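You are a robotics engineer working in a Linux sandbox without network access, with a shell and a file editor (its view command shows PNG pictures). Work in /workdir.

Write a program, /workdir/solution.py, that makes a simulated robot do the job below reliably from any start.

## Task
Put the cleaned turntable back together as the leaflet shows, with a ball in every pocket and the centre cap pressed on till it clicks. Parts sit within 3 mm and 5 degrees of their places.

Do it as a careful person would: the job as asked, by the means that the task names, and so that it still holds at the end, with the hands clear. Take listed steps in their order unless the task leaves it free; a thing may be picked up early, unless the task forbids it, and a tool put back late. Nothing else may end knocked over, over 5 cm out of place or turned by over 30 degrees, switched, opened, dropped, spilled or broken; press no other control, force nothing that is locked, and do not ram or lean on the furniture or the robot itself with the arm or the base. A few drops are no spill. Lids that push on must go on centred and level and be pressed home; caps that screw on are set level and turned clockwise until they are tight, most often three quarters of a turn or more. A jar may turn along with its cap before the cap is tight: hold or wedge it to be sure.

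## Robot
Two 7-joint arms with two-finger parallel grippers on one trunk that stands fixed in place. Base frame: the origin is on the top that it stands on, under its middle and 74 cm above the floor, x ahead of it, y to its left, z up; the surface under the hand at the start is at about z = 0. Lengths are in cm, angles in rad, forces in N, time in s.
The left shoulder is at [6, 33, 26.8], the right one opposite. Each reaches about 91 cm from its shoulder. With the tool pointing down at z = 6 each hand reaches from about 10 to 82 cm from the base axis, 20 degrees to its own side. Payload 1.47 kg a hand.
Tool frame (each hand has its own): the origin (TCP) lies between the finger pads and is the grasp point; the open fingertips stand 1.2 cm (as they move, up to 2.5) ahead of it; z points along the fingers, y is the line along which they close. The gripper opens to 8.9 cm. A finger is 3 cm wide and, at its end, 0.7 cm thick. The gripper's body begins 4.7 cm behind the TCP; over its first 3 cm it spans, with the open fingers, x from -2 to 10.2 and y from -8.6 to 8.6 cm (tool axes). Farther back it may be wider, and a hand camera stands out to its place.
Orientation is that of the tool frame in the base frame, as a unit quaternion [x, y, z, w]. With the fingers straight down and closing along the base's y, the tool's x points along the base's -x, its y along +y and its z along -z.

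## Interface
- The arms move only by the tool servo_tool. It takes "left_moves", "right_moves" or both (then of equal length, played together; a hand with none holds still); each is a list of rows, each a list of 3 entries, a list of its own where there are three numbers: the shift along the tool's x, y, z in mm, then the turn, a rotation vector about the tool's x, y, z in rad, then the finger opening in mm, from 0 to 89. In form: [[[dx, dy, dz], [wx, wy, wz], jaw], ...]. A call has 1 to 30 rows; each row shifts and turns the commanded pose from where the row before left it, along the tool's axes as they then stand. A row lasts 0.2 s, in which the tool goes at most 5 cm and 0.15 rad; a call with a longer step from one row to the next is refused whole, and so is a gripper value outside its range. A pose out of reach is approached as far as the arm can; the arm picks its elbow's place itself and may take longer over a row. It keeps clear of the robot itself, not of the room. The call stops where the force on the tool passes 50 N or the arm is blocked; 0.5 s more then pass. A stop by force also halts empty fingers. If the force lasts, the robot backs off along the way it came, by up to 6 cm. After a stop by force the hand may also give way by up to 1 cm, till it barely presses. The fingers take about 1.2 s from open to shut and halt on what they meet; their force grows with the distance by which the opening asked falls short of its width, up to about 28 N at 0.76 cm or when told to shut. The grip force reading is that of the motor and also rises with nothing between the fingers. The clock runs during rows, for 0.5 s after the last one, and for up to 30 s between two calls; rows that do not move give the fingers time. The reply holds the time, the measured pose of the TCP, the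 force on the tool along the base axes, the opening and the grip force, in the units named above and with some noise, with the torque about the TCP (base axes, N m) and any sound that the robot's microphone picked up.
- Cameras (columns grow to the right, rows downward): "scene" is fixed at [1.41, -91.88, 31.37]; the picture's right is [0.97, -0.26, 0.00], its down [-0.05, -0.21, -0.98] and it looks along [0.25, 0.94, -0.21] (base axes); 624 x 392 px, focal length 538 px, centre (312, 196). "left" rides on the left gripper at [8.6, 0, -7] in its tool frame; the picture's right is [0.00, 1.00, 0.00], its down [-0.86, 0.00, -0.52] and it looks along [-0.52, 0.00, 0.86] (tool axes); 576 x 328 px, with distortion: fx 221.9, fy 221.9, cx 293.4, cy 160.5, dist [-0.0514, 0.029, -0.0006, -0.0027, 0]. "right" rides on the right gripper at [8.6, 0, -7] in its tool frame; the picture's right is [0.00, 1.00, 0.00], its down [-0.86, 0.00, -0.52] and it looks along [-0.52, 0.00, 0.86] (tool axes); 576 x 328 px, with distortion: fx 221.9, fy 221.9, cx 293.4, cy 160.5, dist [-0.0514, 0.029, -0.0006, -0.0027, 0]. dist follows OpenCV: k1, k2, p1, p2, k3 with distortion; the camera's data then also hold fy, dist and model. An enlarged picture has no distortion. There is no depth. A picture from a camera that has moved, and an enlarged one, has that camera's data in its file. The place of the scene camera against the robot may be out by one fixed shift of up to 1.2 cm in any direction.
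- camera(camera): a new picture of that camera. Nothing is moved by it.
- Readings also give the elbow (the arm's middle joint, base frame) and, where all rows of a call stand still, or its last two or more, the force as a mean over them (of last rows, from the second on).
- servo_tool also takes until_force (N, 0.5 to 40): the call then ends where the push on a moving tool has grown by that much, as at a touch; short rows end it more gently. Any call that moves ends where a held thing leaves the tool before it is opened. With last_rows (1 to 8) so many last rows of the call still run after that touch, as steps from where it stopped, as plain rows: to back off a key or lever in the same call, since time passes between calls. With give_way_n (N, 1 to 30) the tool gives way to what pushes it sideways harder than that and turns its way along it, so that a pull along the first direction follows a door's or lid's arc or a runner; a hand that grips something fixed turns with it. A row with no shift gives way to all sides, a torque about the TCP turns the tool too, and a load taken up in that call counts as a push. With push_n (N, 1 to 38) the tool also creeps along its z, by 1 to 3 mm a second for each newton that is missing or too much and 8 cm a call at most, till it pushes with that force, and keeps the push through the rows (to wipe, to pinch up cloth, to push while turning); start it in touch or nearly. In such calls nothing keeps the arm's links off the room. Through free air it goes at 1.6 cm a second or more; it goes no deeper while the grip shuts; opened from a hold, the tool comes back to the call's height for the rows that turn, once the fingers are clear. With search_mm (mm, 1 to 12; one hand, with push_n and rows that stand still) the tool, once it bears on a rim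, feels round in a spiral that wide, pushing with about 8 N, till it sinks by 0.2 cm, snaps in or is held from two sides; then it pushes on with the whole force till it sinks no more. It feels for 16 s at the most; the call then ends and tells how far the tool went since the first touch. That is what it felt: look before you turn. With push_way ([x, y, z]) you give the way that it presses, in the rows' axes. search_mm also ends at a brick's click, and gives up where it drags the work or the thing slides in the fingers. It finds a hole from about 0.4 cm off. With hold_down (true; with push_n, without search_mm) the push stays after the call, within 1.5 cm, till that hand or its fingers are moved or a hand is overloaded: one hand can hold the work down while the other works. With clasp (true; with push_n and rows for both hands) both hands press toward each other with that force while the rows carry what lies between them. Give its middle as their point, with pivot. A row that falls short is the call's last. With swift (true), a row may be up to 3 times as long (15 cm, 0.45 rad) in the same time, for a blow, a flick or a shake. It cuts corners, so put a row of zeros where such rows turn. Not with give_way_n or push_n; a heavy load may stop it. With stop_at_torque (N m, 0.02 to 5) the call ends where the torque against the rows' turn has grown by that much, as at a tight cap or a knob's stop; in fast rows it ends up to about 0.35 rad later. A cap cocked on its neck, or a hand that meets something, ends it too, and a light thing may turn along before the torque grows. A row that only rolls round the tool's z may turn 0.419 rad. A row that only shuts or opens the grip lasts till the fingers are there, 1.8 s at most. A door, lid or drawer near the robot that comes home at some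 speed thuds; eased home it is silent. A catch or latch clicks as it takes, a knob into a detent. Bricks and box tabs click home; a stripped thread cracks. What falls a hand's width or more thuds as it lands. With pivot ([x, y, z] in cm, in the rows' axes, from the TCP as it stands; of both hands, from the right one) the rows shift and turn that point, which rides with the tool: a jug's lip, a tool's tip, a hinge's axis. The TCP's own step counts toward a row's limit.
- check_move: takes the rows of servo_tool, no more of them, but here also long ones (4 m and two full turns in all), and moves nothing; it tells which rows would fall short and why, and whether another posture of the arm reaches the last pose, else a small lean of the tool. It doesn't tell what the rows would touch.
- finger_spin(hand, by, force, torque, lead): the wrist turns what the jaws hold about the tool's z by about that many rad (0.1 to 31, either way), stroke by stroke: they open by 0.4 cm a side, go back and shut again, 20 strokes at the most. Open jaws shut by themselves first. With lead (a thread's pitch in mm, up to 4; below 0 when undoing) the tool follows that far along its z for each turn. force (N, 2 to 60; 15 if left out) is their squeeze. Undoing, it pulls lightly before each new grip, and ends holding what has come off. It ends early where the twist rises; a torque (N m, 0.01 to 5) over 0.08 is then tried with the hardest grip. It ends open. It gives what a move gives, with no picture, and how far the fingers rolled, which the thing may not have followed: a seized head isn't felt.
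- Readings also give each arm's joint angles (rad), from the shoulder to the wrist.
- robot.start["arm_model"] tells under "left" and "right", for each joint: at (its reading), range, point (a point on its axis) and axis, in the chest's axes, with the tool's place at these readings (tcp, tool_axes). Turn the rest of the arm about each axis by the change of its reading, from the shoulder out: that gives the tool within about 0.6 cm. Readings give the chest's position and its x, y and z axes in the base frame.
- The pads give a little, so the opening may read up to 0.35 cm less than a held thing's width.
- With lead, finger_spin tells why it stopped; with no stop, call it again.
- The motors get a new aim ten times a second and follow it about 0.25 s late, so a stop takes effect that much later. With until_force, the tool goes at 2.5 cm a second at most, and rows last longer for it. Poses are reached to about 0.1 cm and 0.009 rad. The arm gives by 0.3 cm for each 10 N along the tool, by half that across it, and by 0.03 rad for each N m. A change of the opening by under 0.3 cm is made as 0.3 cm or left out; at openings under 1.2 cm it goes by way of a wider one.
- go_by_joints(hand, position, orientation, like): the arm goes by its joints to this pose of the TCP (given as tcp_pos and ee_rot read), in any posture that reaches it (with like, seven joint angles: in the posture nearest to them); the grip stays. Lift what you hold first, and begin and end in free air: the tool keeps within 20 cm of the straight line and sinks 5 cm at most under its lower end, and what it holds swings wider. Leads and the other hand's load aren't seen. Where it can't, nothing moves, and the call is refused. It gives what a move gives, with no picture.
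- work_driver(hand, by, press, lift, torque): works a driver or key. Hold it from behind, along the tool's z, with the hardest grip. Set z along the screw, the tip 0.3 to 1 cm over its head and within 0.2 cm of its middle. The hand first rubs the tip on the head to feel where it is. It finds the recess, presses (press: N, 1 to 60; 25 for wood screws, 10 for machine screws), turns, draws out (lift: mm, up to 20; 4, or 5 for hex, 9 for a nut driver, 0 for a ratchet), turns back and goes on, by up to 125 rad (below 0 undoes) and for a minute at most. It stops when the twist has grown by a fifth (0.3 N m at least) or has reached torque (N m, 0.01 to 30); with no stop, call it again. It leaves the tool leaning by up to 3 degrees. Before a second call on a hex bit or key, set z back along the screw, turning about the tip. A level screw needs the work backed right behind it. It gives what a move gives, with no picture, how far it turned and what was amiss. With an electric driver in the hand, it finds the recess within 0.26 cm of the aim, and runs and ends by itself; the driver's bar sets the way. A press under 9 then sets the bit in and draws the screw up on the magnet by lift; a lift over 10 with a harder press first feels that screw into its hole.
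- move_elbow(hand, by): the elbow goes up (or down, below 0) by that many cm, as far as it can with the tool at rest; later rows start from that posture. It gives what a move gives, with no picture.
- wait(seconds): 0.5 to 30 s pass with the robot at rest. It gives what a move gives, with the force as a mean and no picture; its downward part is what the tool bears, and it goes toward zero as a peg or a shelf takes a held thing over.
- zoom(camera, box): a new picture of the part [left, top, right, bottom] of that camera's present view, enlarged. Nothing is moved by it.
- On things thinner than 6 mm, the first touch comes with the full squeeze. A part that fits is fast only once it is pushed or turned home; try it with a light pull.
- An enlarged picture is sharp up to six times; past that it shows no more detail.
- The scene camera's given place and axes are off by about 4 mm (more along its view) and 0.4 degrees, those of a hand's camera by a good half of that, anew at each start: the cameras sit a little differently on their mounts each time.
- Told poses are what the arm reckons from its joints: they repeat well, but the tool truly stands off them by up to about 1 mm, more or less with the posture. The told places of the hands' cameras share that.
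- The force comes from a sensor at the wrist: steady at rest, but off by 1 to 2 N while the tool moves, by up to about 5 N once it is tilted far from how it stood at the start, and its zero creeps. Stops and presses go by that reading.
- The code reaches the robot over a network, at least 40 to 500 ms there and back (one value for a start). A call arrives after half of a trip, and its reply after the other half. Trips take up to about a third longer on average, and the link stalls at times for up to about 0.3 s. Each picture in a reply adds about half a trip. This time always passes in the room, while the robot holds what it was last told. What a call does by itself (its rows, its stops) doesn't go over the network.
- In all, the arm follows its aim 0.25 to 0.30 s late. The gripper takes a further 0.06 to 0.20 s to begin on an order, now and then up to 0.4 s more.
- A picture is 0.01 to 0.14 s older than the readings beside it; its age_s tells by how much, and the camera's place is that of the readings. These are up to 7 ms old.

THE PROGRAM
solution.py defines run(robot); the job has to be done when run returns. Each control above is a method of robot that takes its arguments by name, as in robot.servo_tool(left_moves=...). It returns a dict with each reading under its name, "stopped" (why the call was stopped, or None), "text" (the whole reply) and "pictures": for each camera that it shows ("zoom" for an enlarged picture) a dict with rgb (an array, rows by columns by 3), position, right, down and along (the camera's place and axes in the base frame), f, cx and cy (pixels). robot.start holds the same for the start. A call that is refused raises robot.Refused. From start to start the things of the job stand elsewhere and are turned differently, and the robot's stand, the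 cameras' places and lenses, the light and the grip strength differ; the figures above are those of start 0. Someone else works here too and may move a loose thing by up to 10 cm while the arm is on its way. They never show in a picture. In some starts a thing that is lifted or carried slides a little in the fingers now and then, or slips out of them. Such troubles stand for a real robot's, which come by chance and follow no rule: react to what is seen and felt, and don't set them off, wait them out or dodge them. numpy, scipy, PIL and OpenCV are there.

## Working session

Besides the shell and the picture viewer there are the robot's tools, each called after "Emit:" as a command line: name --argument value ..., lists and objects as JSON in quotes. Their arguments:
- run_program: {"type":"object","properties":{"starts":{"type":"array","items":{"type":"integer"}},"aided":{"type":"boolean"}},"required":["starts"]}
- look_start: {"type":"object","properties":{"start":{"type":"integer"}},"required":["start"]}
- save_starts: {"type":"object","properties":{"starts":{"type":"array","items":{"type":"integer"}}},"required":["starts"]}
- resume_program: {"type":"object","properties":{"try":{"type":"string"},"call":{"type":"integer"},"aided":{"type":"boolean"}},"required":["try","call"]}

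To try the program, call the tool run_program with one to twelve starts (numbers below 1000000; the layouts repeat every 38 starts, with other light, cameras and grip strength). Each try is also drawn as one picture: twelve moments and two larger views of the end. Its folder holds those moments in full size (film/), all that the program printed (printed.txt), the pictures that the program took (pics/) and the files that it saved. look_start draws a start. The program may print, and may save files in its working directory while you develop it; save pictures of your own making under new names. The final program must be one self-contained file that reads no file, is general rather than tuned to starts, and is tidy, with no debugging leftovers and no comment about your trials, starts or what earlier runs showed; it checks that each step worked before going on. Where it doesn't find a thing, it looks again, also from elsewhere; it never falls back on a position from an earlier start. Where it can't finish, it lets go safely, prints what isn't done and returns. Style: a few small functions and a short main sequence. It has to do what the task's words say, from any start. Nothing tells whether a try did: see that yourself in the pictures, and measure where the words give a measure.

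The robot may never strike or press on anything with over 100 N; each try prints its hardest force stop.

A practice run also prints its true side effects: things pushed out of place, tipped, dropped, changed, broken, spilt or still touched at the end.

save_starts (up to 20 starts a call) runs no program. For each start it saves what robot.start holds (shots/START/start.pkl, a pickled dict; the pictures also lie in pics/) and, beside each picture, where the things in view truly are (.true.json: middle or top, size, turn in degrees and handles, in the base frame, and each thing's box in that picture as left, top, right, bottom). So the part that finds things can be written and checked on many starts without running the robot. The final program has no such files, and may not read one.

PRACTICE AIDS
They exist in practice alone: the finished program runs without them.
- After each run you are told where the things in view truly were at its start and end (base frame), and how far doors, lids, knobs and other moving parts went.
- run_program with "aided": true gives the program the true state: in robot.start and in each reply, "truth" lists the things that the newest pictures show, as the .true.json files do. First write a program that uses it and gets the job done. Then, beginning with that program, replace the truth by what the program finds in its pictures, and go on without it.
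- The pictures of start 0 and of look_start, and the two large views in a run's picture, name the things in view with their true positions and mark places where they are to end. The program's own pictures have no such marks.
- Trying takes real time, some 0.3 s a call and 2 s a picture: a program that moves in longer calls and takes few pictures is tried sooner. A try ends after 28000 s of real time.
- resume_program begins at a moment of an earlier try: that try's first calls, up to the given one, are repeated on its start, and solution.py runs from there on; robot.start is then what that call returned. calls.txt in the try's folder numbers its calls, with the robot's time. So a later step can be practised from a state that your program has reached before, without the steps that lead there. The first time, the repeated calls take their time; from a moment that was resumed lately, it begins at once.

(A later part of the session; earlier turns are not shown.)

Emit:
run_program --starts '[288,289,290,291,292,293,294,295,296,297,298,299]'

```text
start 288: the program ran to its end; ended at 946 s after 649 calls; force stops 0; side effects: none; picture: runs/050_start288/film.png
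truly, at the start (base frame, cm): brass bush middle [49.7, -32.7, 1.9], turned -25.0 degrees; ball cage middle [13.9, -45.3, 0.7], turned 10.0 degrees; steel ball middle [53.0, -51.8, 0.8], turned 160.0 degrees; steel ball middle [37.2, -64.7, 0.8], turned 96.0 degrees; steel ball middle [44.6, -35.7, 0.8], turned 46.0 degrees; steel ball middle [18.6, -32.6, 0.8], turned -178.0 degrees; steel ball middle [24.2, -40.5, 0.8], turned -56.0 degrees; steel ball middle [28.5, -45.9, 0.8], turned -85.0 degrees; steel ball middle [50.2, -19.9, 0.8], turned 120.0 degrees; steel ball middle [53.5, -61.3, 0.8], turned -61.0 degrees; top race middle [44.5, -8.3, 0.9], turned -91.0 degrees; turntable platter middle [23.1, 7.5, 1.5], turned -66.0 degrees; centre cap middle [20.1, -18.2, 0.6], turned -88.0 degrees; turntable foot middle [33.6, -23.0, 5.3], turned -90.0 degrees; leaflet middle [62.8, -23.7, 13.3], turned -90.0 degrees
truly, at the end (base frame, cm): ball cage middle [33.7, -23.0, 6.7], turned 91.0 degrees; steel ball middle [33.8, -27.2, 6.8], turned 64.0 degrees; steel ball middle [30.7, -26.0, 6.8], turned -14.0 degrees; top race middle [33.7, -23.0, 8.5], turned -101.0 degrees; turntable platter middle [33.6, -23.0, 9.4], turned -36.0 degrees; centre cap middle [33.6, -23.0, 10.4], turned -147.0 degrees; sugar rose middle [31.6, 53.7, 2.7], turned -90.0 degrees; sugar rose middle [26.4, 48.5, 2.7], turned -90.0 degrees; cake candle middle [31.6, 48.5, 5.0], turned -90.0 degrees
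Once more, as the cage has slipped.
The turntable is together, and its cap has clicked.

start 289: the program ran to its end; ended at 773 s after 415 calls; force stops 0; side effects: none; picture: runs/050_start289/film.png
truly, at the start (base frame, cm): brass bush middle [34.7, 6.2, 1.9], turned -82.0 degrees; ball cage middle [20.6, -6.5, 0.7], turned -27.0 degrees; steel ball middle [31.3, -17.4, 0.8], turned -20.0 degrees; steel ball middle [48.0, -23.5, 0.8], turned 162.0 degrees; steel ball middle [29.3, 5.7, 0.8], turned 70.0 degrees; steel ball middle [44.5, 15.8, 0.8], turned -97.0 degrees; steel ball middle [60.0, -8.9, 0.8], turned -62.0 degrees; steel ball middle [50.8, -13.3, 0.8], turned 151.0 degrees; steel ball middle [41.6, -20.6, 0.8], turned -15.0 degrees; top race middle [46.1, 33.8, 0.9], turned -90.0 degrees; turntable platter middle [27.4, 58.0, 1.5], turned -2.0 degrees; centre cap middle [47.6, 7.3, 0.6], turned 75.0 degrees; turntable foot middle [33.6, 17.0, 5.3], turned -90.0 degrees; leaflet middle [63.5, 17.0, 13.3], turned -90.0 degrees; ball holder middle [42.1, -8.5, 0.7], turned -90.0 degrees
truly, at the end (base frame, cm): brass bush middle [33.6, 17.0, 7.9], turned -70.0 degrees; ball cage middle [33.6, 17.0, 6.7], turned 14.0 degrees; steel ball middle [32.7, 21.1, 6.8], turned -29.0 degrees; steel ball middle [29.5, 15.9, 6.8], turned -170.0 degrees; steel ball middle [37.7, 17.9, 6.8], turned -83.0 degrees; top race middle [33.6, 17.1, 8.5], turned -130.0 degrees; turntable platter middle [33.6, 17.1, 9.4], turned -90.0 degrees; centre cap middle [33.6, 17.0, 10.4], turned 108.0 degrees; sugar rose middle [26.4, 83.3, 2.7], turned -90.0 degrees; cake candle middle [31.6, 83.3, 5.0], turned -90.0 degrees; sugar rose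 middle [26.4, 88.5, 2.7], turned -90.0 degrees; cake candle middle [31.6, 88.5, 5.0], turned -90.0 degrees; heart topper middle [36.8, 83.3, 5.4], turned -90.0 degrees; decoration block middle [31.6, 88.5, 1.5], turned -90.0 degrees; cake candle middle [36.8, 88.5, 5.0], turned -90.0 degrees; chocolate brownie middle [30.6, -60.0, 1.1], turned -96.0 degrees
The turntable is together, and its cap has clicked.

start 290: the program ran to its end; ended at 735 s after 411 calls; force stops 0; side effects: none; picture: runs/050_start290/film.png
truly, at the start (base frame, cm): brass bush middle [23.6, -5.1, 1.9], turned 1.0 degrees; ball cage middle [4.8, -13.8, 0.7], turned 162.0 degrees; steel ball middle [33.8, 2.3, 0.8], turned -24.0 degrees; steel ball middle [38.7, 4.1, 0.8], turned -67.0 degrees; steel ball middle [40.5, -12.3, 0.8], turned 64.0 degrees; steel ball middle [32.5, -36.6, 0.8], turned -132.0 degrees; steel ball middle [33.2, -5.9, 0.8], turned 122.0 degrees; steel ball middle [50.3, -18.2, 0.8], turned 135.0 degrees; steel ball middle [14.8, -3.5, 0.8], turned -100.0 degrees; steel ball middle [21.7, -30.0, 0.8], turned -146.0 degrees; top race middle [34.0, 23.7, 0.9], turned -112.0 degrees; turntable platter middle [36.4, 45.1, 1.5], turned -71.0 degrees; centre cap middle [39.7, 12.8, 0.6], turned -138.0 degrees; leaflet middle [53.5, 7.0, 13.3], turned -90.0 degrees; turntable foot middle [23.6, 7.0, 5.3], turned -90.0 degrees; ball holder middle [32.1, -18.5, 0.7], turned -90.0 degrees
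truly, at the end (base frame, cm): steel ball middle [27.3, 4.8, 6.8], turned -28.0 degrees; steel ball middle [27.7, 8.1, 6.8], turned -58.0 degrees; top race middle [23.6, 7.1, 8.5], turned -152.0 degrees; turntable platter middle [23.6, 7.0, 9.4], turned -159.0 degrees; centre cap middle [23.6, 7.0, 10.4], turned -157.0 degrees; cake candle middle [21.6, 73.3, 5.0], turned -90.0 degrees; sugar rose middle [16.4, 73.3, 2.7], turned -90.0 degrees; cake candle middle [21.6, 78.5, 5.0], turned -90.0 degrees; sugar rose middle [16.4, 78.5, 2.7], turned -90.0 degrees; heart topper middle [26.8, 73.3, 5.4], turned -90.0 degrees; cake candle middle [26.8, 78.5, 5.0], turned -90.0 degrees; sugar rose middle [21.6, 83.7, 2.7], turned -90.0 degrees; cake candle middle [26.8, 83.7, 5.0], turned -90.0 degrees; decoration block middle [21.6, 78.5, 1.5], turned -90.0 degrees; chocolate brownie middle [20.6, -70.0, 1.1], turned -96.0 degrees
The turntable is together, and its cap has clicked.

start 291: the program ran to its end; ended at 1062 s after 564 calls; force stops 0; side effects: none; picture: runs/050_start291/film.png
truly, at the start (base frame, cm): brass bush middle [11.9, -13.0, 1.9], turned 41.0 degrees; ball cage middle [13.1, 14.4, 0.7], turned 94.0 degrees; steel ball middle [49.1, 5.1, 0.8], turned -117.0 degrees; steel ball middle [46.2, 13.0, 0.8], turned 34.0 degrees; steel ball middle [23.4, 1.5, 0.8], turned 58.0 degrees; steel ball middle [42.9, 0.5, 0.8], turned -31.0 degrees; steel ball middle [54.8, -22.8, 0.8], turned 127.0 degrees; steel ball middle [48.1, -29.5, 0.8], turned 110.0 degrees; steel ball middle [27.6, 1.4, 0.8], turned 119.0 degrees; steel ball middle [29.9, -16.2, 0.8], turned -77.0 degrees; top race middle [46.3, 27.1, 0.9], turned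 -83.0 degrees; turntable platter middle [26.7, 43.6, 1.5], turned 179.0 degrees; centre cap middle [34.2, 24.3, 0.6], turned 75.0 degrees; ball holder middle [42.1, -13.5, 0.7], turned -90.0 degrees; turntable foot middle [33.6, 12.0, 5.3], turned -90.0 degrees; leaflet middle [63.5, 12.0, 13.3], turned -90.0 degrees
truly, at the end (base frame, cm): brass bush middle [33.6, 12.0, 7.9], turned -171.0 degrees; ball cage middle [33.7, 12.0, 6.7], turned 71.0 degrees; top race middle [33.6, 12.0, 8.5], turned -112.0 degrees; turntable platter middle [33.6, 12.0, 9.4], turned 150.0 degrees; centre cap middle [33.6, 12.0, 10.4], turned 27.0 degrees; sugar rose middle [26.4, 78.3, 2.7], turned -90.0 degrees; sugar rose middle [26.4, 83.5, 2.7], turned -90.0 degrees; cake candle middle [31.6, 78.3, 5.0], turned -90.0 degrees; cake candle middle [31.6, 83.5, 5.0], turned -90.0 degrees; heart topper middle [36.8, 78.3, 5.4], turned -90.0 degrees; sugar rose middle [31.6, 88.7, 2.7], turned -90.0 degrees; chocolate brownie middle [30.6, -65.0, 1.1], turned -96.0 degrees; decoration block middle [31.6, 83.5, 1.5], turned -90.0 degrees; cake candle middle [36.8, 83.5, 5.0], turned -90.0 degrees; cake candle middle [36.8, 88.7, 5.0], turned -90.0 degrees
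Once more, as the bush has slipped.
Once more, as the fingers did not close on the centre cap.
The turntable is together, and its cap has clicked.

start 292: the program ran to its end; ended at 895 s after 479 calls; force stops 0; side effects: none; picture: runs/050_start292/film.png
truly, at the start (base frame, cm): brass bush middle [18.2, -1.8, 1.9], turned -174.0 degrees; ball cage middle [28.6, -2.9, 0.7], turned -81.0 degrees; steel ball middle [45.3, 12.5, 0.8], turned -145.0 degrees; steel ball middle [54.3, -12.9, 0.8], turned 134.0 degrees; steel ball middle [39.3, 5.2, 0.8], turned -107.0 degrees; steel ball middle [50.6, 7.6, 0.8], turned -150.0 degrees; steel ball middle [26.6, 6.7, 0.8], turned 47.0 degrees; steel ball middle [45.8, 6.2, 0.8], turned -124.0 degrees; steel ball middle [60.5, -16.9, 0.8], turned 172.0 degrees; steel ball middle [64.9, -12.0, 0.8], turned -128.0 degrees; top race middle [33.9, 34.1, 0.9], turned -179.0 degrees; turntable platter middle [22.8, 54.8, 1.5], turned -22.0 degrees; centre cap middle [19.1, 29.4, 0.6], turned 66.0 degrees; turntable foot middle [33.6, 17.0, 5.3], turned -90.0 degrees; leaflet middle [63.5, 17.0, 13.3], turned -90.0 degrees; ball holder middle [42.1, -8.5, 0.7], turned -90.0 degrees
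truly, at the end (base frame, cm): brass bush middle [33.6, 17.0, 7.9], turned -140.0 degrees; top race middle [33.6, 17.0, 8.5], turned 128.0 degrees; turntable platter middle [33.7, 17.0, 9.4], turned -128.0 degrees; centre cap middle [33.6, 17.0, 10.4], turned 97.0 degrees; sugar rose middle [26.4, 83.3, 2.7], turned -90.0 degrees; cake candle middle [31.6, 83.3, 5.0], turned -90.0 degrees; sugar rose middle [26.4, 88.5, 2.7], turned -90.0 degrees; cake candle middle [31.6, 88.5, 5.0], turned -90.0 degrees; heart topper middle [36.8, 83.3, 5.4], turned -90.0 degrees; decoration block middle [31.6, 88.5, 1.5], turned -90.0 degrees; chocolate brownie middle [30.6, -60.0, 1.1], turned -96.0 degrees; cake candle middle [36.8, 88.5, 5.0], turned -90.0 degrees; cake candle middle [36.8, 93.7, 5.0], turned -90.0 degrees
Once more, as the centre cap does not go on.
The turntable is together, and its cap has clicked.

start 293: the program ran to its end; ended at 776 s after 409 calls; force stops 0; side effects: none; picture: runs/050_start293/film.png
truly, at the start (base frame, cm): brass bush middle [18.1, -24.1, 1.9], turned 27.0 degrees; ball cage middle [28.0, -22.0, 0.7], turned 74.0 degrees; steel ball middle [48.6, 8.6, 0.8], turned -123.0 degrees; steel ball middle [21.2, 12.4, 0.8], turned -54.0 degrees; steel ball middle [28.5, -10.0, 0.8], turned -64.0 degrees; steel ball middle [42.0, -5.4, 0.8], turned 44.0 degrees; steel ball middle [45.4, -36.8, 0.8], turned 131.0 degrees; steel ball middle [20.0, -12.2, 0.8], turned 128.0 degrees; steel ball middle [46.9, -32.6, 0.8], turned 15.0 degrees; steel ball middle [55.0, -22.3, 0.8], turned 18.0 degrees; top race middle [35.2, 23.2, 0.9], turned -106.0 degrees; turntable platter middle [39.2, 46.0, 1.5], turned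 159.0 degrees; centre cap middle [18.0, -1.9, 0.6], turned 121.0 degrees; leaflet middle [63.1, 4.7, 13.3], turned -91.0 degrees; ball holder middle [42.1, -18.5, 0.7], turned -90.0 degrees; turntable foot middle [33.6, 7.0, 5.3], turned -90.0 degrees
truly, at the end (base frame, cm): steel ball middle [37.7, 7.9, 6.8], turned -119.0 degrees; steel ball middle [32.6, 11.2, 6.8], turned -68.0 degrees; top race middle [33.6, 7.1, 8.5], turned -131.0 degrees; turntable platter middle [33.6, 7.0, 9.4], turned 103.0 degrees; centre cap middle [33.6, 7.0, 10.4], turned 149.0 degrees; sugar rose middle [26.4, 73.3, 2.7], turned -90.0 degrees; sugar rose middle [26.4, 78.5, 2.7], turned -90.0 degrees; cake candle middle [31.6, 73.3, 5.0], turned -90.0 degrees; cake candle middle [31.6, 78.5, 5.0], turned -90.0 degrees; heart topper middle [36.8, 73.3, 5.4], turned -90.0 degrees; decoration block middle [31.6, 78.5, 1.5], turned -90.0 degrees; chocolate brownie middle [30.6, -70.0, 1.1], turned -96.0 degrees; cake candle middle [36.8, 78.5, 5.0], turned -90.0 degrees; cake candle middle [36.8, 83.7, 5.0], turned -90.0 degrees
The turntable is together, and its cap has clicked.

start 294: the program ran to its end; ended at 966 s after 518 calls; force stops 0; side effects: none; picture: runs/050_start294/film.png
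truly, at the start (base frame, cm): brass bush middle [23.3, 3.4, 1.9], turned -41.0 degrees; ball cage middle [18.5, -7.3, 0.7], turned -77.0 degrees; steel ball middle [10.8, 14.5, 0.8], turned 60.0 degrees; steel ball middle [36.6, 13.4, 0.8], turned -83.0 degrees; steel ball middle [18.6, -24.1, 0.8], turned -39.0 degrees; steel ball middle [34.9, 7.5, 0.8], turned 137.0 degrees; steel ball middle [19.6, -17.2, 0.8], turned 148.0 degrees; steel ball middle [28.4, 4.4, 0.8], turned 149.0 degrees; steel ball middle [34.7, 2.3, 0.8], turned 119.0 degrees; steel ball middle [26.9, -20.6, 0.8], turned -106.0 degrees; top race middle [27.2, 33.5, 0.9], turned -98.0 degrees; turntable platter middle [23.4, 57.5, 1.5], turned -84.0 degrees; centre cap middle [2.8, 12.1, 0.6], turned -33.0 degrees; leaflet middle [51.6, 11.7, 13.3], turned -89.0 degrees; turntable foot middle [23.6, 17.0, 5.3], turned -90.0 degrees; ball holder middle [32.1, -8.5, 0.7], turned -90.0 degrees
truly, at the end (base frame, cm): brass bush middle [23.6, 17.1, 7.9], turned -24.0 degrees; ball cage middle [23.6, 17.0, 6.7], turned -47.0 degrees; steel ball middle [20.9, 20.0, 6.8], turned -173.0 degrees; steel ball middle [27.9, 16.9, 6.8], turned -95.0 degrees; steel ball middle [23.8, 21.3, 6.8], turned 46.0 degrees; steel ball middle [26.5, 13.9, 6.8], turned 161.0 degrees; steel ball middle [19.4, 17.2, 6.8], turned 145.0 degrees; steel ball middle [23.5, 12.8, 6.8], turned 123.0 degrees; steel ball middle [20.5, 14.1, 6.8], turned 74.0 degrees; steel ball middle [26.8, 19.8, 6.8], turned -125.0 degrees; top race middle [23.6, 17.1, 8.5], turned -143.0 degrees; turntable platter middle [23.6, 17.1, 9.4], turned -141.0 degrees; centre cap middle [23.6, 17.0, 10.4], turned 21.0 degrees; cake candle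 middle [21.6, 83.3, 5.0], turned -90.0 degrees; sugar rose middle [16.4, 83.3, 2.7], turned -90.0 degrees; heart topper middle [26.8, 83.3, 5.4], turned -90.0 degrees
Once more, as the right arm was stopped on its way.
The turntable is together, and its cap has clicked.

start 295: the program ran to its end; ended at 742 s after 392 calls; force stops 0; side effects: none; picture: runs/050_start295/film.png
truly, at the start (base frame, cm): brass bush middle [50.3, -7.4, 1.9], turned -108.0 degrees; ball cage middle [18.4, -12.7, 0.7], turned 111.0 degrees; steel ball middle [20.4, 3.9, 0.8], turned -18.0 degrees; steel ball middle [32.8, 0.9, 0.8], turned 178.0 degrees; steel ball middle [53.3, -13.0, 0.8], turned -162.0 degrees; steel ball middle [49.9, -12.7, 0.8], turned 170.0 degrees; steel ball middle [21.4, 10.4, 0.8], turned -137.0 degrees; steel ball middle [39.1, -23.9, 0.8], turned -7.0 degrees; steel ball middle [41.9, 6.1, 0.8], turned -80.0 degrees; steel ball middle [46.2, 13.5, 0.8], turned 140.0 degrees; top race middle [31.2, 32.4, 0.9], turned -7.0 degrees; turntable platter middle [40.6, 54.9, 1.5], turned 125.0 degrees; centre cap middle [46.9, 7.3, 0.6], turned -78.0 degrees; ball holder middle [42.1, -8.5, 0.7], turned -90.0 degrees; turntable foot middle [33.6, 17.0, 5.3], turned -90.0 degrees; leaflet middle [60.8, 17.0, 13.3], turned -90.0 degrees
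truly, at the end (base frame, cm): steel ball middle [35.5, 20.8, 6.8], turned -21.0 degrees; steel ball middle [29.8, 18.7, 6.8], turned 155.0 degrees; steel ball middle [32.1, 21.0, 6.8], turned 157.0 degrees; steel ball middle [35.1, 13.0, 6.8], turned -127.0 degrees; steel ball middle [37.4, 15.2, 6.8], turned 171.0 degrees; top race middle [33.6, 17.0, 8.5], turned -35.0 degrees; turntable platter middle [33.5, 17.0, 9.4], turned 38.0 degrees; centre cap middle [33.6, 17.0, 10.4], turned -75.0 degrees; sugar rose middle [26.4, 83.3, 2.7], turned -90.0 degrees; cake candle middle [31.6, 83.3, 5.0], turned -90.0 degrees; sugar rose middle [26.4, 88.5, 2.7], turned -90.0 degrees; cake candle middle [31.6, 88.5, 5.0], turned -90.0 degrees; heart topper middle [36.8, 83.3, 5.4], turned -90.0 degrees; decoration block middle [31.6, 88.5, 1.5], turned -90.0 degrees; cake candle middle [36.8, 88.5, 5.0], turned -90.0 degrees; chocolate brownie middle [30.6, -60.0, 1.1], turned -96.0 degrees
The turntable is together, and its cap has clicked.

start 296: the program ran to its end; ended at 1041 s after 482 calls; force stops 0; side effects: none; picture: runs/050_start296/film.png
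truly, at the start (base frame, cm): brass bush middle [19.6, -23.7, 1.9], turned -99.0 degrees; ball cage middle [8.9, -13.8, 0.7], turned -99.0 degrees; steel ball middle [51.3, -19.9, 0.8], turned -159.0 degrees; steel ball middle [25.4, -21.0, 0.8], turned -19.0 degrees; steel ball middle [39.4, -9.8, 0.8], turned 10.0 degrees; steel ball middle [24.0, -17.0, 0.8], turned -28.0 degrees; steel ball middle [26.6, -6.6, 0.8], turned -5.0 degrees; steel ball middle [10.2, 0.1, 0.8], turned 91.0 degrees; steel ball middle [16.0, -3.7, 0.8], turned 167.0 degrees; steel ball middle [26.1, -31.5, 0.8], turned 113.0 degrees; top race middle [26.6, 25.1, 0.9], turned 138.0 degrees; turntable platter middle [28.9, 48.4, 1.5], turned -40.0 degrees; centre cap middle [37.6, -1.7, 0.6], turned -161.0 degrees; leaflet middle [53.5, 7.0, 13.3], turned -90.0 degrees; ball holder middle [32.1, -18.5, 0.7], turned -90.0 degrees; turntable foot middle [23.6, 7.0, 5.3], turned -90.0 degrees
truly, at the end (base frame, cm): brass bush middle [23.6, 7.0, 7.9], turned -67.0 degrees; top race middle [23.6, 7.0, 8.5], turned 106.0 degrees; turntable platter middle [23.6, 7.0, 9.4], turned -127.0 degrees; centre cap middle [23.6, 7.0, 10.4], turned -110.0 degrees; cake candle middle [21.6, 73.3, 5.0], turned -90.0 degrees; sugar rose middle [16.4, 73.3, 2.7], turned -90.0 degrees; cake candle middle [21.6, 78.5, 5.0], turned -90.0 degrees; sugar rose middle [16.4, 78.5, 2.7], turned -90.0 degrees; heart topper middle [26.8, 73.3, 5.4], turned -90.0 degrees; cake candle middle [26.8, 78.5, 5.0], turned -90.0 degrees; sugar rose middle [21.6, 83.7, 2.7], turned -90.0 degrees; cake candle middle [26.8, 83.7, 5.0], turned -90.0 degrees; decoration block middle [21.6, 78.5, 1.5], turned -90.0 degrees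; chocolate brownie middle [20.6, -70.0, 1.1], turned -96.0 degrees
Once more, as the cage has slipped.
The turntable is together, and its cap has clicked.

start 297: the program ran to its end; ended at 819 s after 443 calls; force stops 0; side effects: none; picture: runs/050_start297/film.png
truly, at the start (base frame, cm): brass bush middle [22.8, 9.9, 1.9], turned 71.0 degrees; ball cage middle [24.7, -5.2, 0.7], turned 16.0 degrees; steel ball middle [50.6, 15.1, 0.8], turned -62.0 degrees; steel ball middle [50.8, -5.1, 0.8], turned -77.0 degrees; steel ball middle [49.8, 5.4, 0.8], turned -78.0 degrees; steel ball middle [58.9, -13.7, 0.8], turned -54.0 degrees; steel ball middle [56.5, -9.5, 0.8], turned -64.0 degrees; steel ball middle [33.0, 6.2, 0.8], turned -148.0 degrees; top race middle [40.6, 32.3, 0.9], turned -87.0 degrees; turntable platter middle [30.5, 53.5, 1.5], turned 37.0 degrees; centre cap middle [17.9, 8.5, 0.6], turned -112.0 degrees; turntable foot middle [33.6, 17.0, 5.3], turned -90.0 degrees; leaflet middle [63.5, 17.0, 13.3], turned -90.0 degrees; ball holder middle [42.1, -8.5, 0.7], turned -90.0 degrees
truly, at the end (base frame, cm): brass bush middle [33.6, 17.0, 7.9], turned 95.0 degrees; ball cage middle [33.6, 16.9, 6.7], turned 51.0 degrees; steel ball middle [33.1, 21.2, 6.8], turned 3.0 degrees; steel ball middle [36.8, 14.3, 6.8], turned 71.0 degrees; steel ball middle [37.7, 17.5, 6.8], turned 79.0 degrees; steel ball middle [29.4, 16.6, 6.8], turned -54.0 degrees; top race middle [33.6, 17.0, 8.5], turned -115.0 degrees; turntable platter middle [33.6, 16.9, 9.4], turned -49.0 degrees; centre cap middle [33.6, 17.0, 10.4], turned -58.0 degrees; sugar rose middle [26.4, 83.3, 2.7], turned -90.0 degrees; cake candle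 middle [31.6, 83.3, 5.0], turned -90.0 degrees; sugar rose middle [26.4, 88.5, 2.7], turned -90.0 degrees; cake candle middle [31.6, 88.5, 5.0], turned -90.0 degrees; heart topper middle [36.8, 83.3, 5.4], turned -90.0 degrees; decoration block middle [31.6, 88.5, 1.5], turned -90.0 degrees; chocolate brownie middle [30.6, -60.0, 1.1], turned -96.0 degrees
The turntable is together, and its cap has clicked.

start 298: the program ran to its end; ended at 800 s after 437 calls; force stops 0; side effects: none; picture: runs/050_start298/film.png
truly, at the start (base frame, cm): brass bush middle [23.4, -10.7, 1.9], turned 14.0 degrees; ball cage middle [23.6, -21.2, 0.7], turned -178.0 degrees; steel ball middle [16.0, 0.9, 0.8], turned 89.0 degrees; steel ball middle [18.0, -3.7, 0.8], turned -39.0 degrees; steel ball middle [47.8, -17.1, 0.8], turned 88.0 degrees; steel ball middle [31.1, 1.4, 0.8], turned -41.0 degrees; steel ball middle [10.2, -0.3, 0.8], turned 117.0 degrees; steel ball middle [36.4, -1.7, 0.8], turned 82.0 degrees; steel ball middle [22.5, -6.9, 0.8], turned 174.0 degrees; steel ball middle [41.1, -29.1, 0.8], turned 50.0 degrees; top race middle [30.6, 30.3, 0.9], turned -132.0 degrees; turntable platter middle [39.3, 50.6, 1.5], turned -93.0 degrees; centre cap middle [12.2, 16.6, 0.6], turned 29.0 degrees; leaflet middle [56.2, 9.4, 13.3], turned -94.0 degrees; turntable foot middle [28.6, 12.0, 5.3], turned -90.0 degrees; ball holder middle [37.1, -13.5, 0.7], turned -90.0 degrees
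truly, at the end (base frame, cm): steel ball middle [29.6, 16.0, 6.8], turned 59.0 degrees; steel ball middle [25.1, 9.7, 6.8], turned -111.0 degrees; steel ball middle [32.2, 14.1, 6.8], turned 168.0 degrees; steel ball middle [30.9, 8.4, 6.8], turned 101.0 degrees; top race middle [28.6, 12.0, 8.5], turned -168.0 degrees; turntable platter middle [28.6, 12.0, 9.4], turned -149.0 degrees; centre cap middle [28.6, 12.0, 10.4], turned 10.0 degrees; sugar rose middle [21.4, 78.3, 2.7], turned -90.0 degrees; cake candle middle [26.6, 78.3, 5.0], turned -90.0 degrees; sugar rose middle [21.4, 83.5, 2.7], turned -90.0 degrees; cake candle middle [26.6, 83.5, 5.0], turned -90.0 degrees; heart topper middle [31.8, 78.3, 5.4], turned -90.0 degrees; cake candle middle [31.8, 83.5, 5.0], turned -90.0 degrees; sugar rose middle [26.6, 88.7, 2.7], turned -90.0 degrees; decoration block middle [26.6, 83.5, 1.5], turned -90.0 degrees; chocolate brownie middle [25.6, -65.0, 1.1], turned -96.0 degrees
The turntable is together, and its cap has clicked.

start 299: the program ran to its end; ended at 960 s after 449 calls; force stops 0; side effects: none; picture: runs/050_start299/film.png
truly, at the start (base frame, cm): brass bush middle [33.7, 1.0, 1.9], turned 119.0 degrees; ball cage middle [20.9, -8.2, 0.7], turned 137.0 degrees; steel ball middle [53.0, -5.9, 0.8], turned -111.0 degrees; steel ball middle [61.1, -5.1, 0.8], turned 132.0 degrees; steel ball middle [28.5, 2.7, 0.8], turned 89.0 degrees; steel ball middle [43.6, 7.0, 0.8], turned 73.0 degrees; steel ball middle [48.9, 6.6, 0.8], turned -28.0 degrees; steel ball middle [44.2, 1.7, 0.8], turned -145.0 degrees; steel ball middle [44.1, 12.5, 0.8], turned 10.0 degrees; steel ball middle [38.5, -25.4, 0.8], turned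 -68.0 degrees; top race middle [35.6, 32.1, 0.9], turned -84.0 degrees; turntable platter middle [34.7, 58.8, 1.5], turned 19.0 degrees; centre cap middle [14.7, 22.2, 0.6], turned -31.0 degrees; turntable foot middle [33.6, 17.0, 5.3], turned -90.0 degrees; leaflet middle [62.8, 20.7, 13.3], turned -89.0 degrees; ball holder middle [41.6, -10.8, 0.7], turned -91.0 degrees
truly, at the end (base frame, cm): brass bush middle [33.6, 17.0, 7.9], turned 140.0 degrees; top race middle [33.6, 17.0, 8.5], turned -110.0 degrees; turntable platter middle [33.5, 17.0, 9.4], turned -38.0 degrees; centre cap middle [33.6, 17.0, 10.4], turned 23.0 degrees; sugar rose middle [26.4, 83.3, 2.7], turned -90.0 degrees; cake candle middle [31.6, 83.3, 5.0], turned -90.0 degrees; sugar rose middle [26.4, 88.5, 2.7], turned -90.0 degrees; cake candle middle [31.6, 88.5, 5.0], turned -90.0 degrees; heart topper middle [36.8, 83.3, 5.4], turned -90.0 degrees; decoration block middle [31.6, 88.5, 1.5], turned -90.0 degrees; cake candle middle [36.8, 88.5, 5.0], turned -90.0 degrees; chocolate brownie middle [30.6, -60.0, 1.1], turned -96.0 degrees; cake candle middle [36.8, 93.7, 5.0], turned -90.0 degrees
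Once more, as the cap has to be laid where a level hand can take it first.
The turntable is together, and its cap has clicked.
```

```bash
cd /workdir; ls runs/050_start294/pics | sed -n '1,6p;60,66p'; sed -n 1,4p runs/050_start294/calls.txt | cut -c1-250; cat runs/050_start294/printed.txt; cat mont.py; grep -n -i "stop" runs/050_start294/calls.txt | cut -c1-200 | head -5; awk '{print $2,$3,$4,$5}' runs/050_start288/calls.txt | grep -o "check_move\|servo_tool\|zoom\|camera\|go_by_joints\|wait" | sort | uniq -c
```

```text
000_left.json
000_left.png
000_right.json
000_right.png
000_scene.json
000_scene.png
189_zoom.png
190_zoom.json
190_zoom.png
194_zoom.json
194_zoom.png
217_zoom.json
217_zoom.png
1 1.0 s servo_tool
2 1.9 s servo_tool
3 5.5 s go_by_joints
4 9.1 s go_by_joints
Once more, as the right arm was stopped on its way.
The turntable is together, and its cap has clicked.
import cv2,numpy as np,sys,os
# mont.py dir cols scale names...
d,cols,sc=sys.argv[1],int(sys.argv[2]),float(sys.argv[3]);names=sys.argv[4:]
T=[]
for n in names:
    f=os.path.join(d,n if n.endswith(('.png','.jpg')) else n+'.png'); im=cv2.imread(f)
    W,H=int(576*sc),int(328*sc)
    t=np.zeros((H,W,3),np.uint8)
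    if im is not None:
        k=min(W/im.shape[1],H/im.shape[0]); im=cv2.resize(im,None,fx=k,fy=k,interpolation=cv2.INTER_AREA if k<1 else cv2.INTER_CUBIC)[:H,:W]
        if os.environ.get('G'): im=(255*(im/255.)**float(os.environ['G'])).astype(np.uint8)
        t[:im.shape[0],:im.shape[1]]=im
    cv2.putText(t,os.path.basename(n),(4,14),0,.5,(0,255,0),1);T.append(t)
while len(T)%cols: T.append(T[0]*0)
cv2.imwrite(os.environ.get('O','/workdir/a.png'),np.vstack([np.hstack(T[i:i+cols]) for i in range(0,len(T),cols)]))
     16 camera
    325 check_move
      9 go_by_joints
    245 servo_tool
      3 wait
     51 zoom
```

View /workdir/runs/050_start294/film.png

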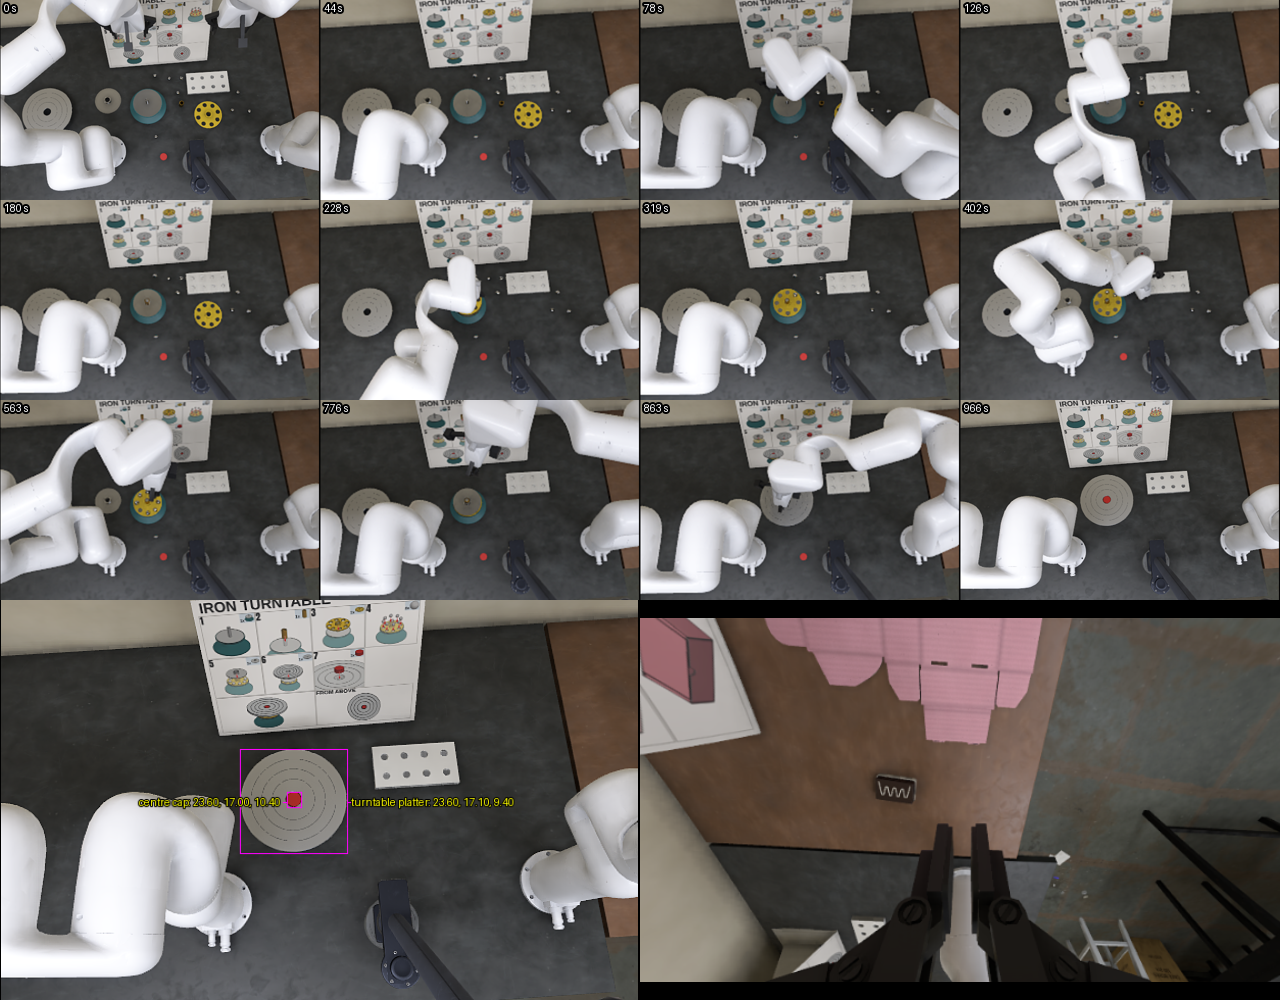

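```bash
cd /workdir; cat > dev/pockets.py <<'E'
import sys,glob,os,cv2,numpy as np
T=[];E=[]
for d in sorted(glob.glob(f'/workdir/runs/{sys.argv[1]}_start*')):
    ns=sorted(int(os.path.basename(f)[:3].rstrip('_')) if os.path.basename(f)[3]=='_' else int(os.path.basename(f)[:4]) for f in glob.glob(d+'/pics/*_zoom.png'))
    n=[b for a,b in zip(ns,ns[1:]) if b==a+1][-1]
    im=cv2.imread(d+f'/pics/{n:03d}_zoom.png'); h,w=im.shape[:2]; im=cv2.resize(im[:,max(0,w//2-h*6//10):w//2+h*6//10],(300,250))
    cv2.putText(im,d[-3:],(4,16),0,.6,(0,255,0),2); T.append(im)
    e=cv2.resize(cv2.imread(d+'/film.png')[600:1000,:640],(320,200),interpolation=cv2.INTER_AREA); cv2.putText(e,d[-3:],(4,16),0,.6,(0,255,0),2); E.append(e)
for L,name in ((T,'a'),(E,'b')):
    while len(L)%4: L.append(L[0]*0)
    cv2.imwrite(f'/workdir/{name}.png',np.vstack([np.hstack(L[i:i+4]) for i in range(0,len(L),4)]))
E
python3 dev/pockets.py 050
```

```text
(no output)
```

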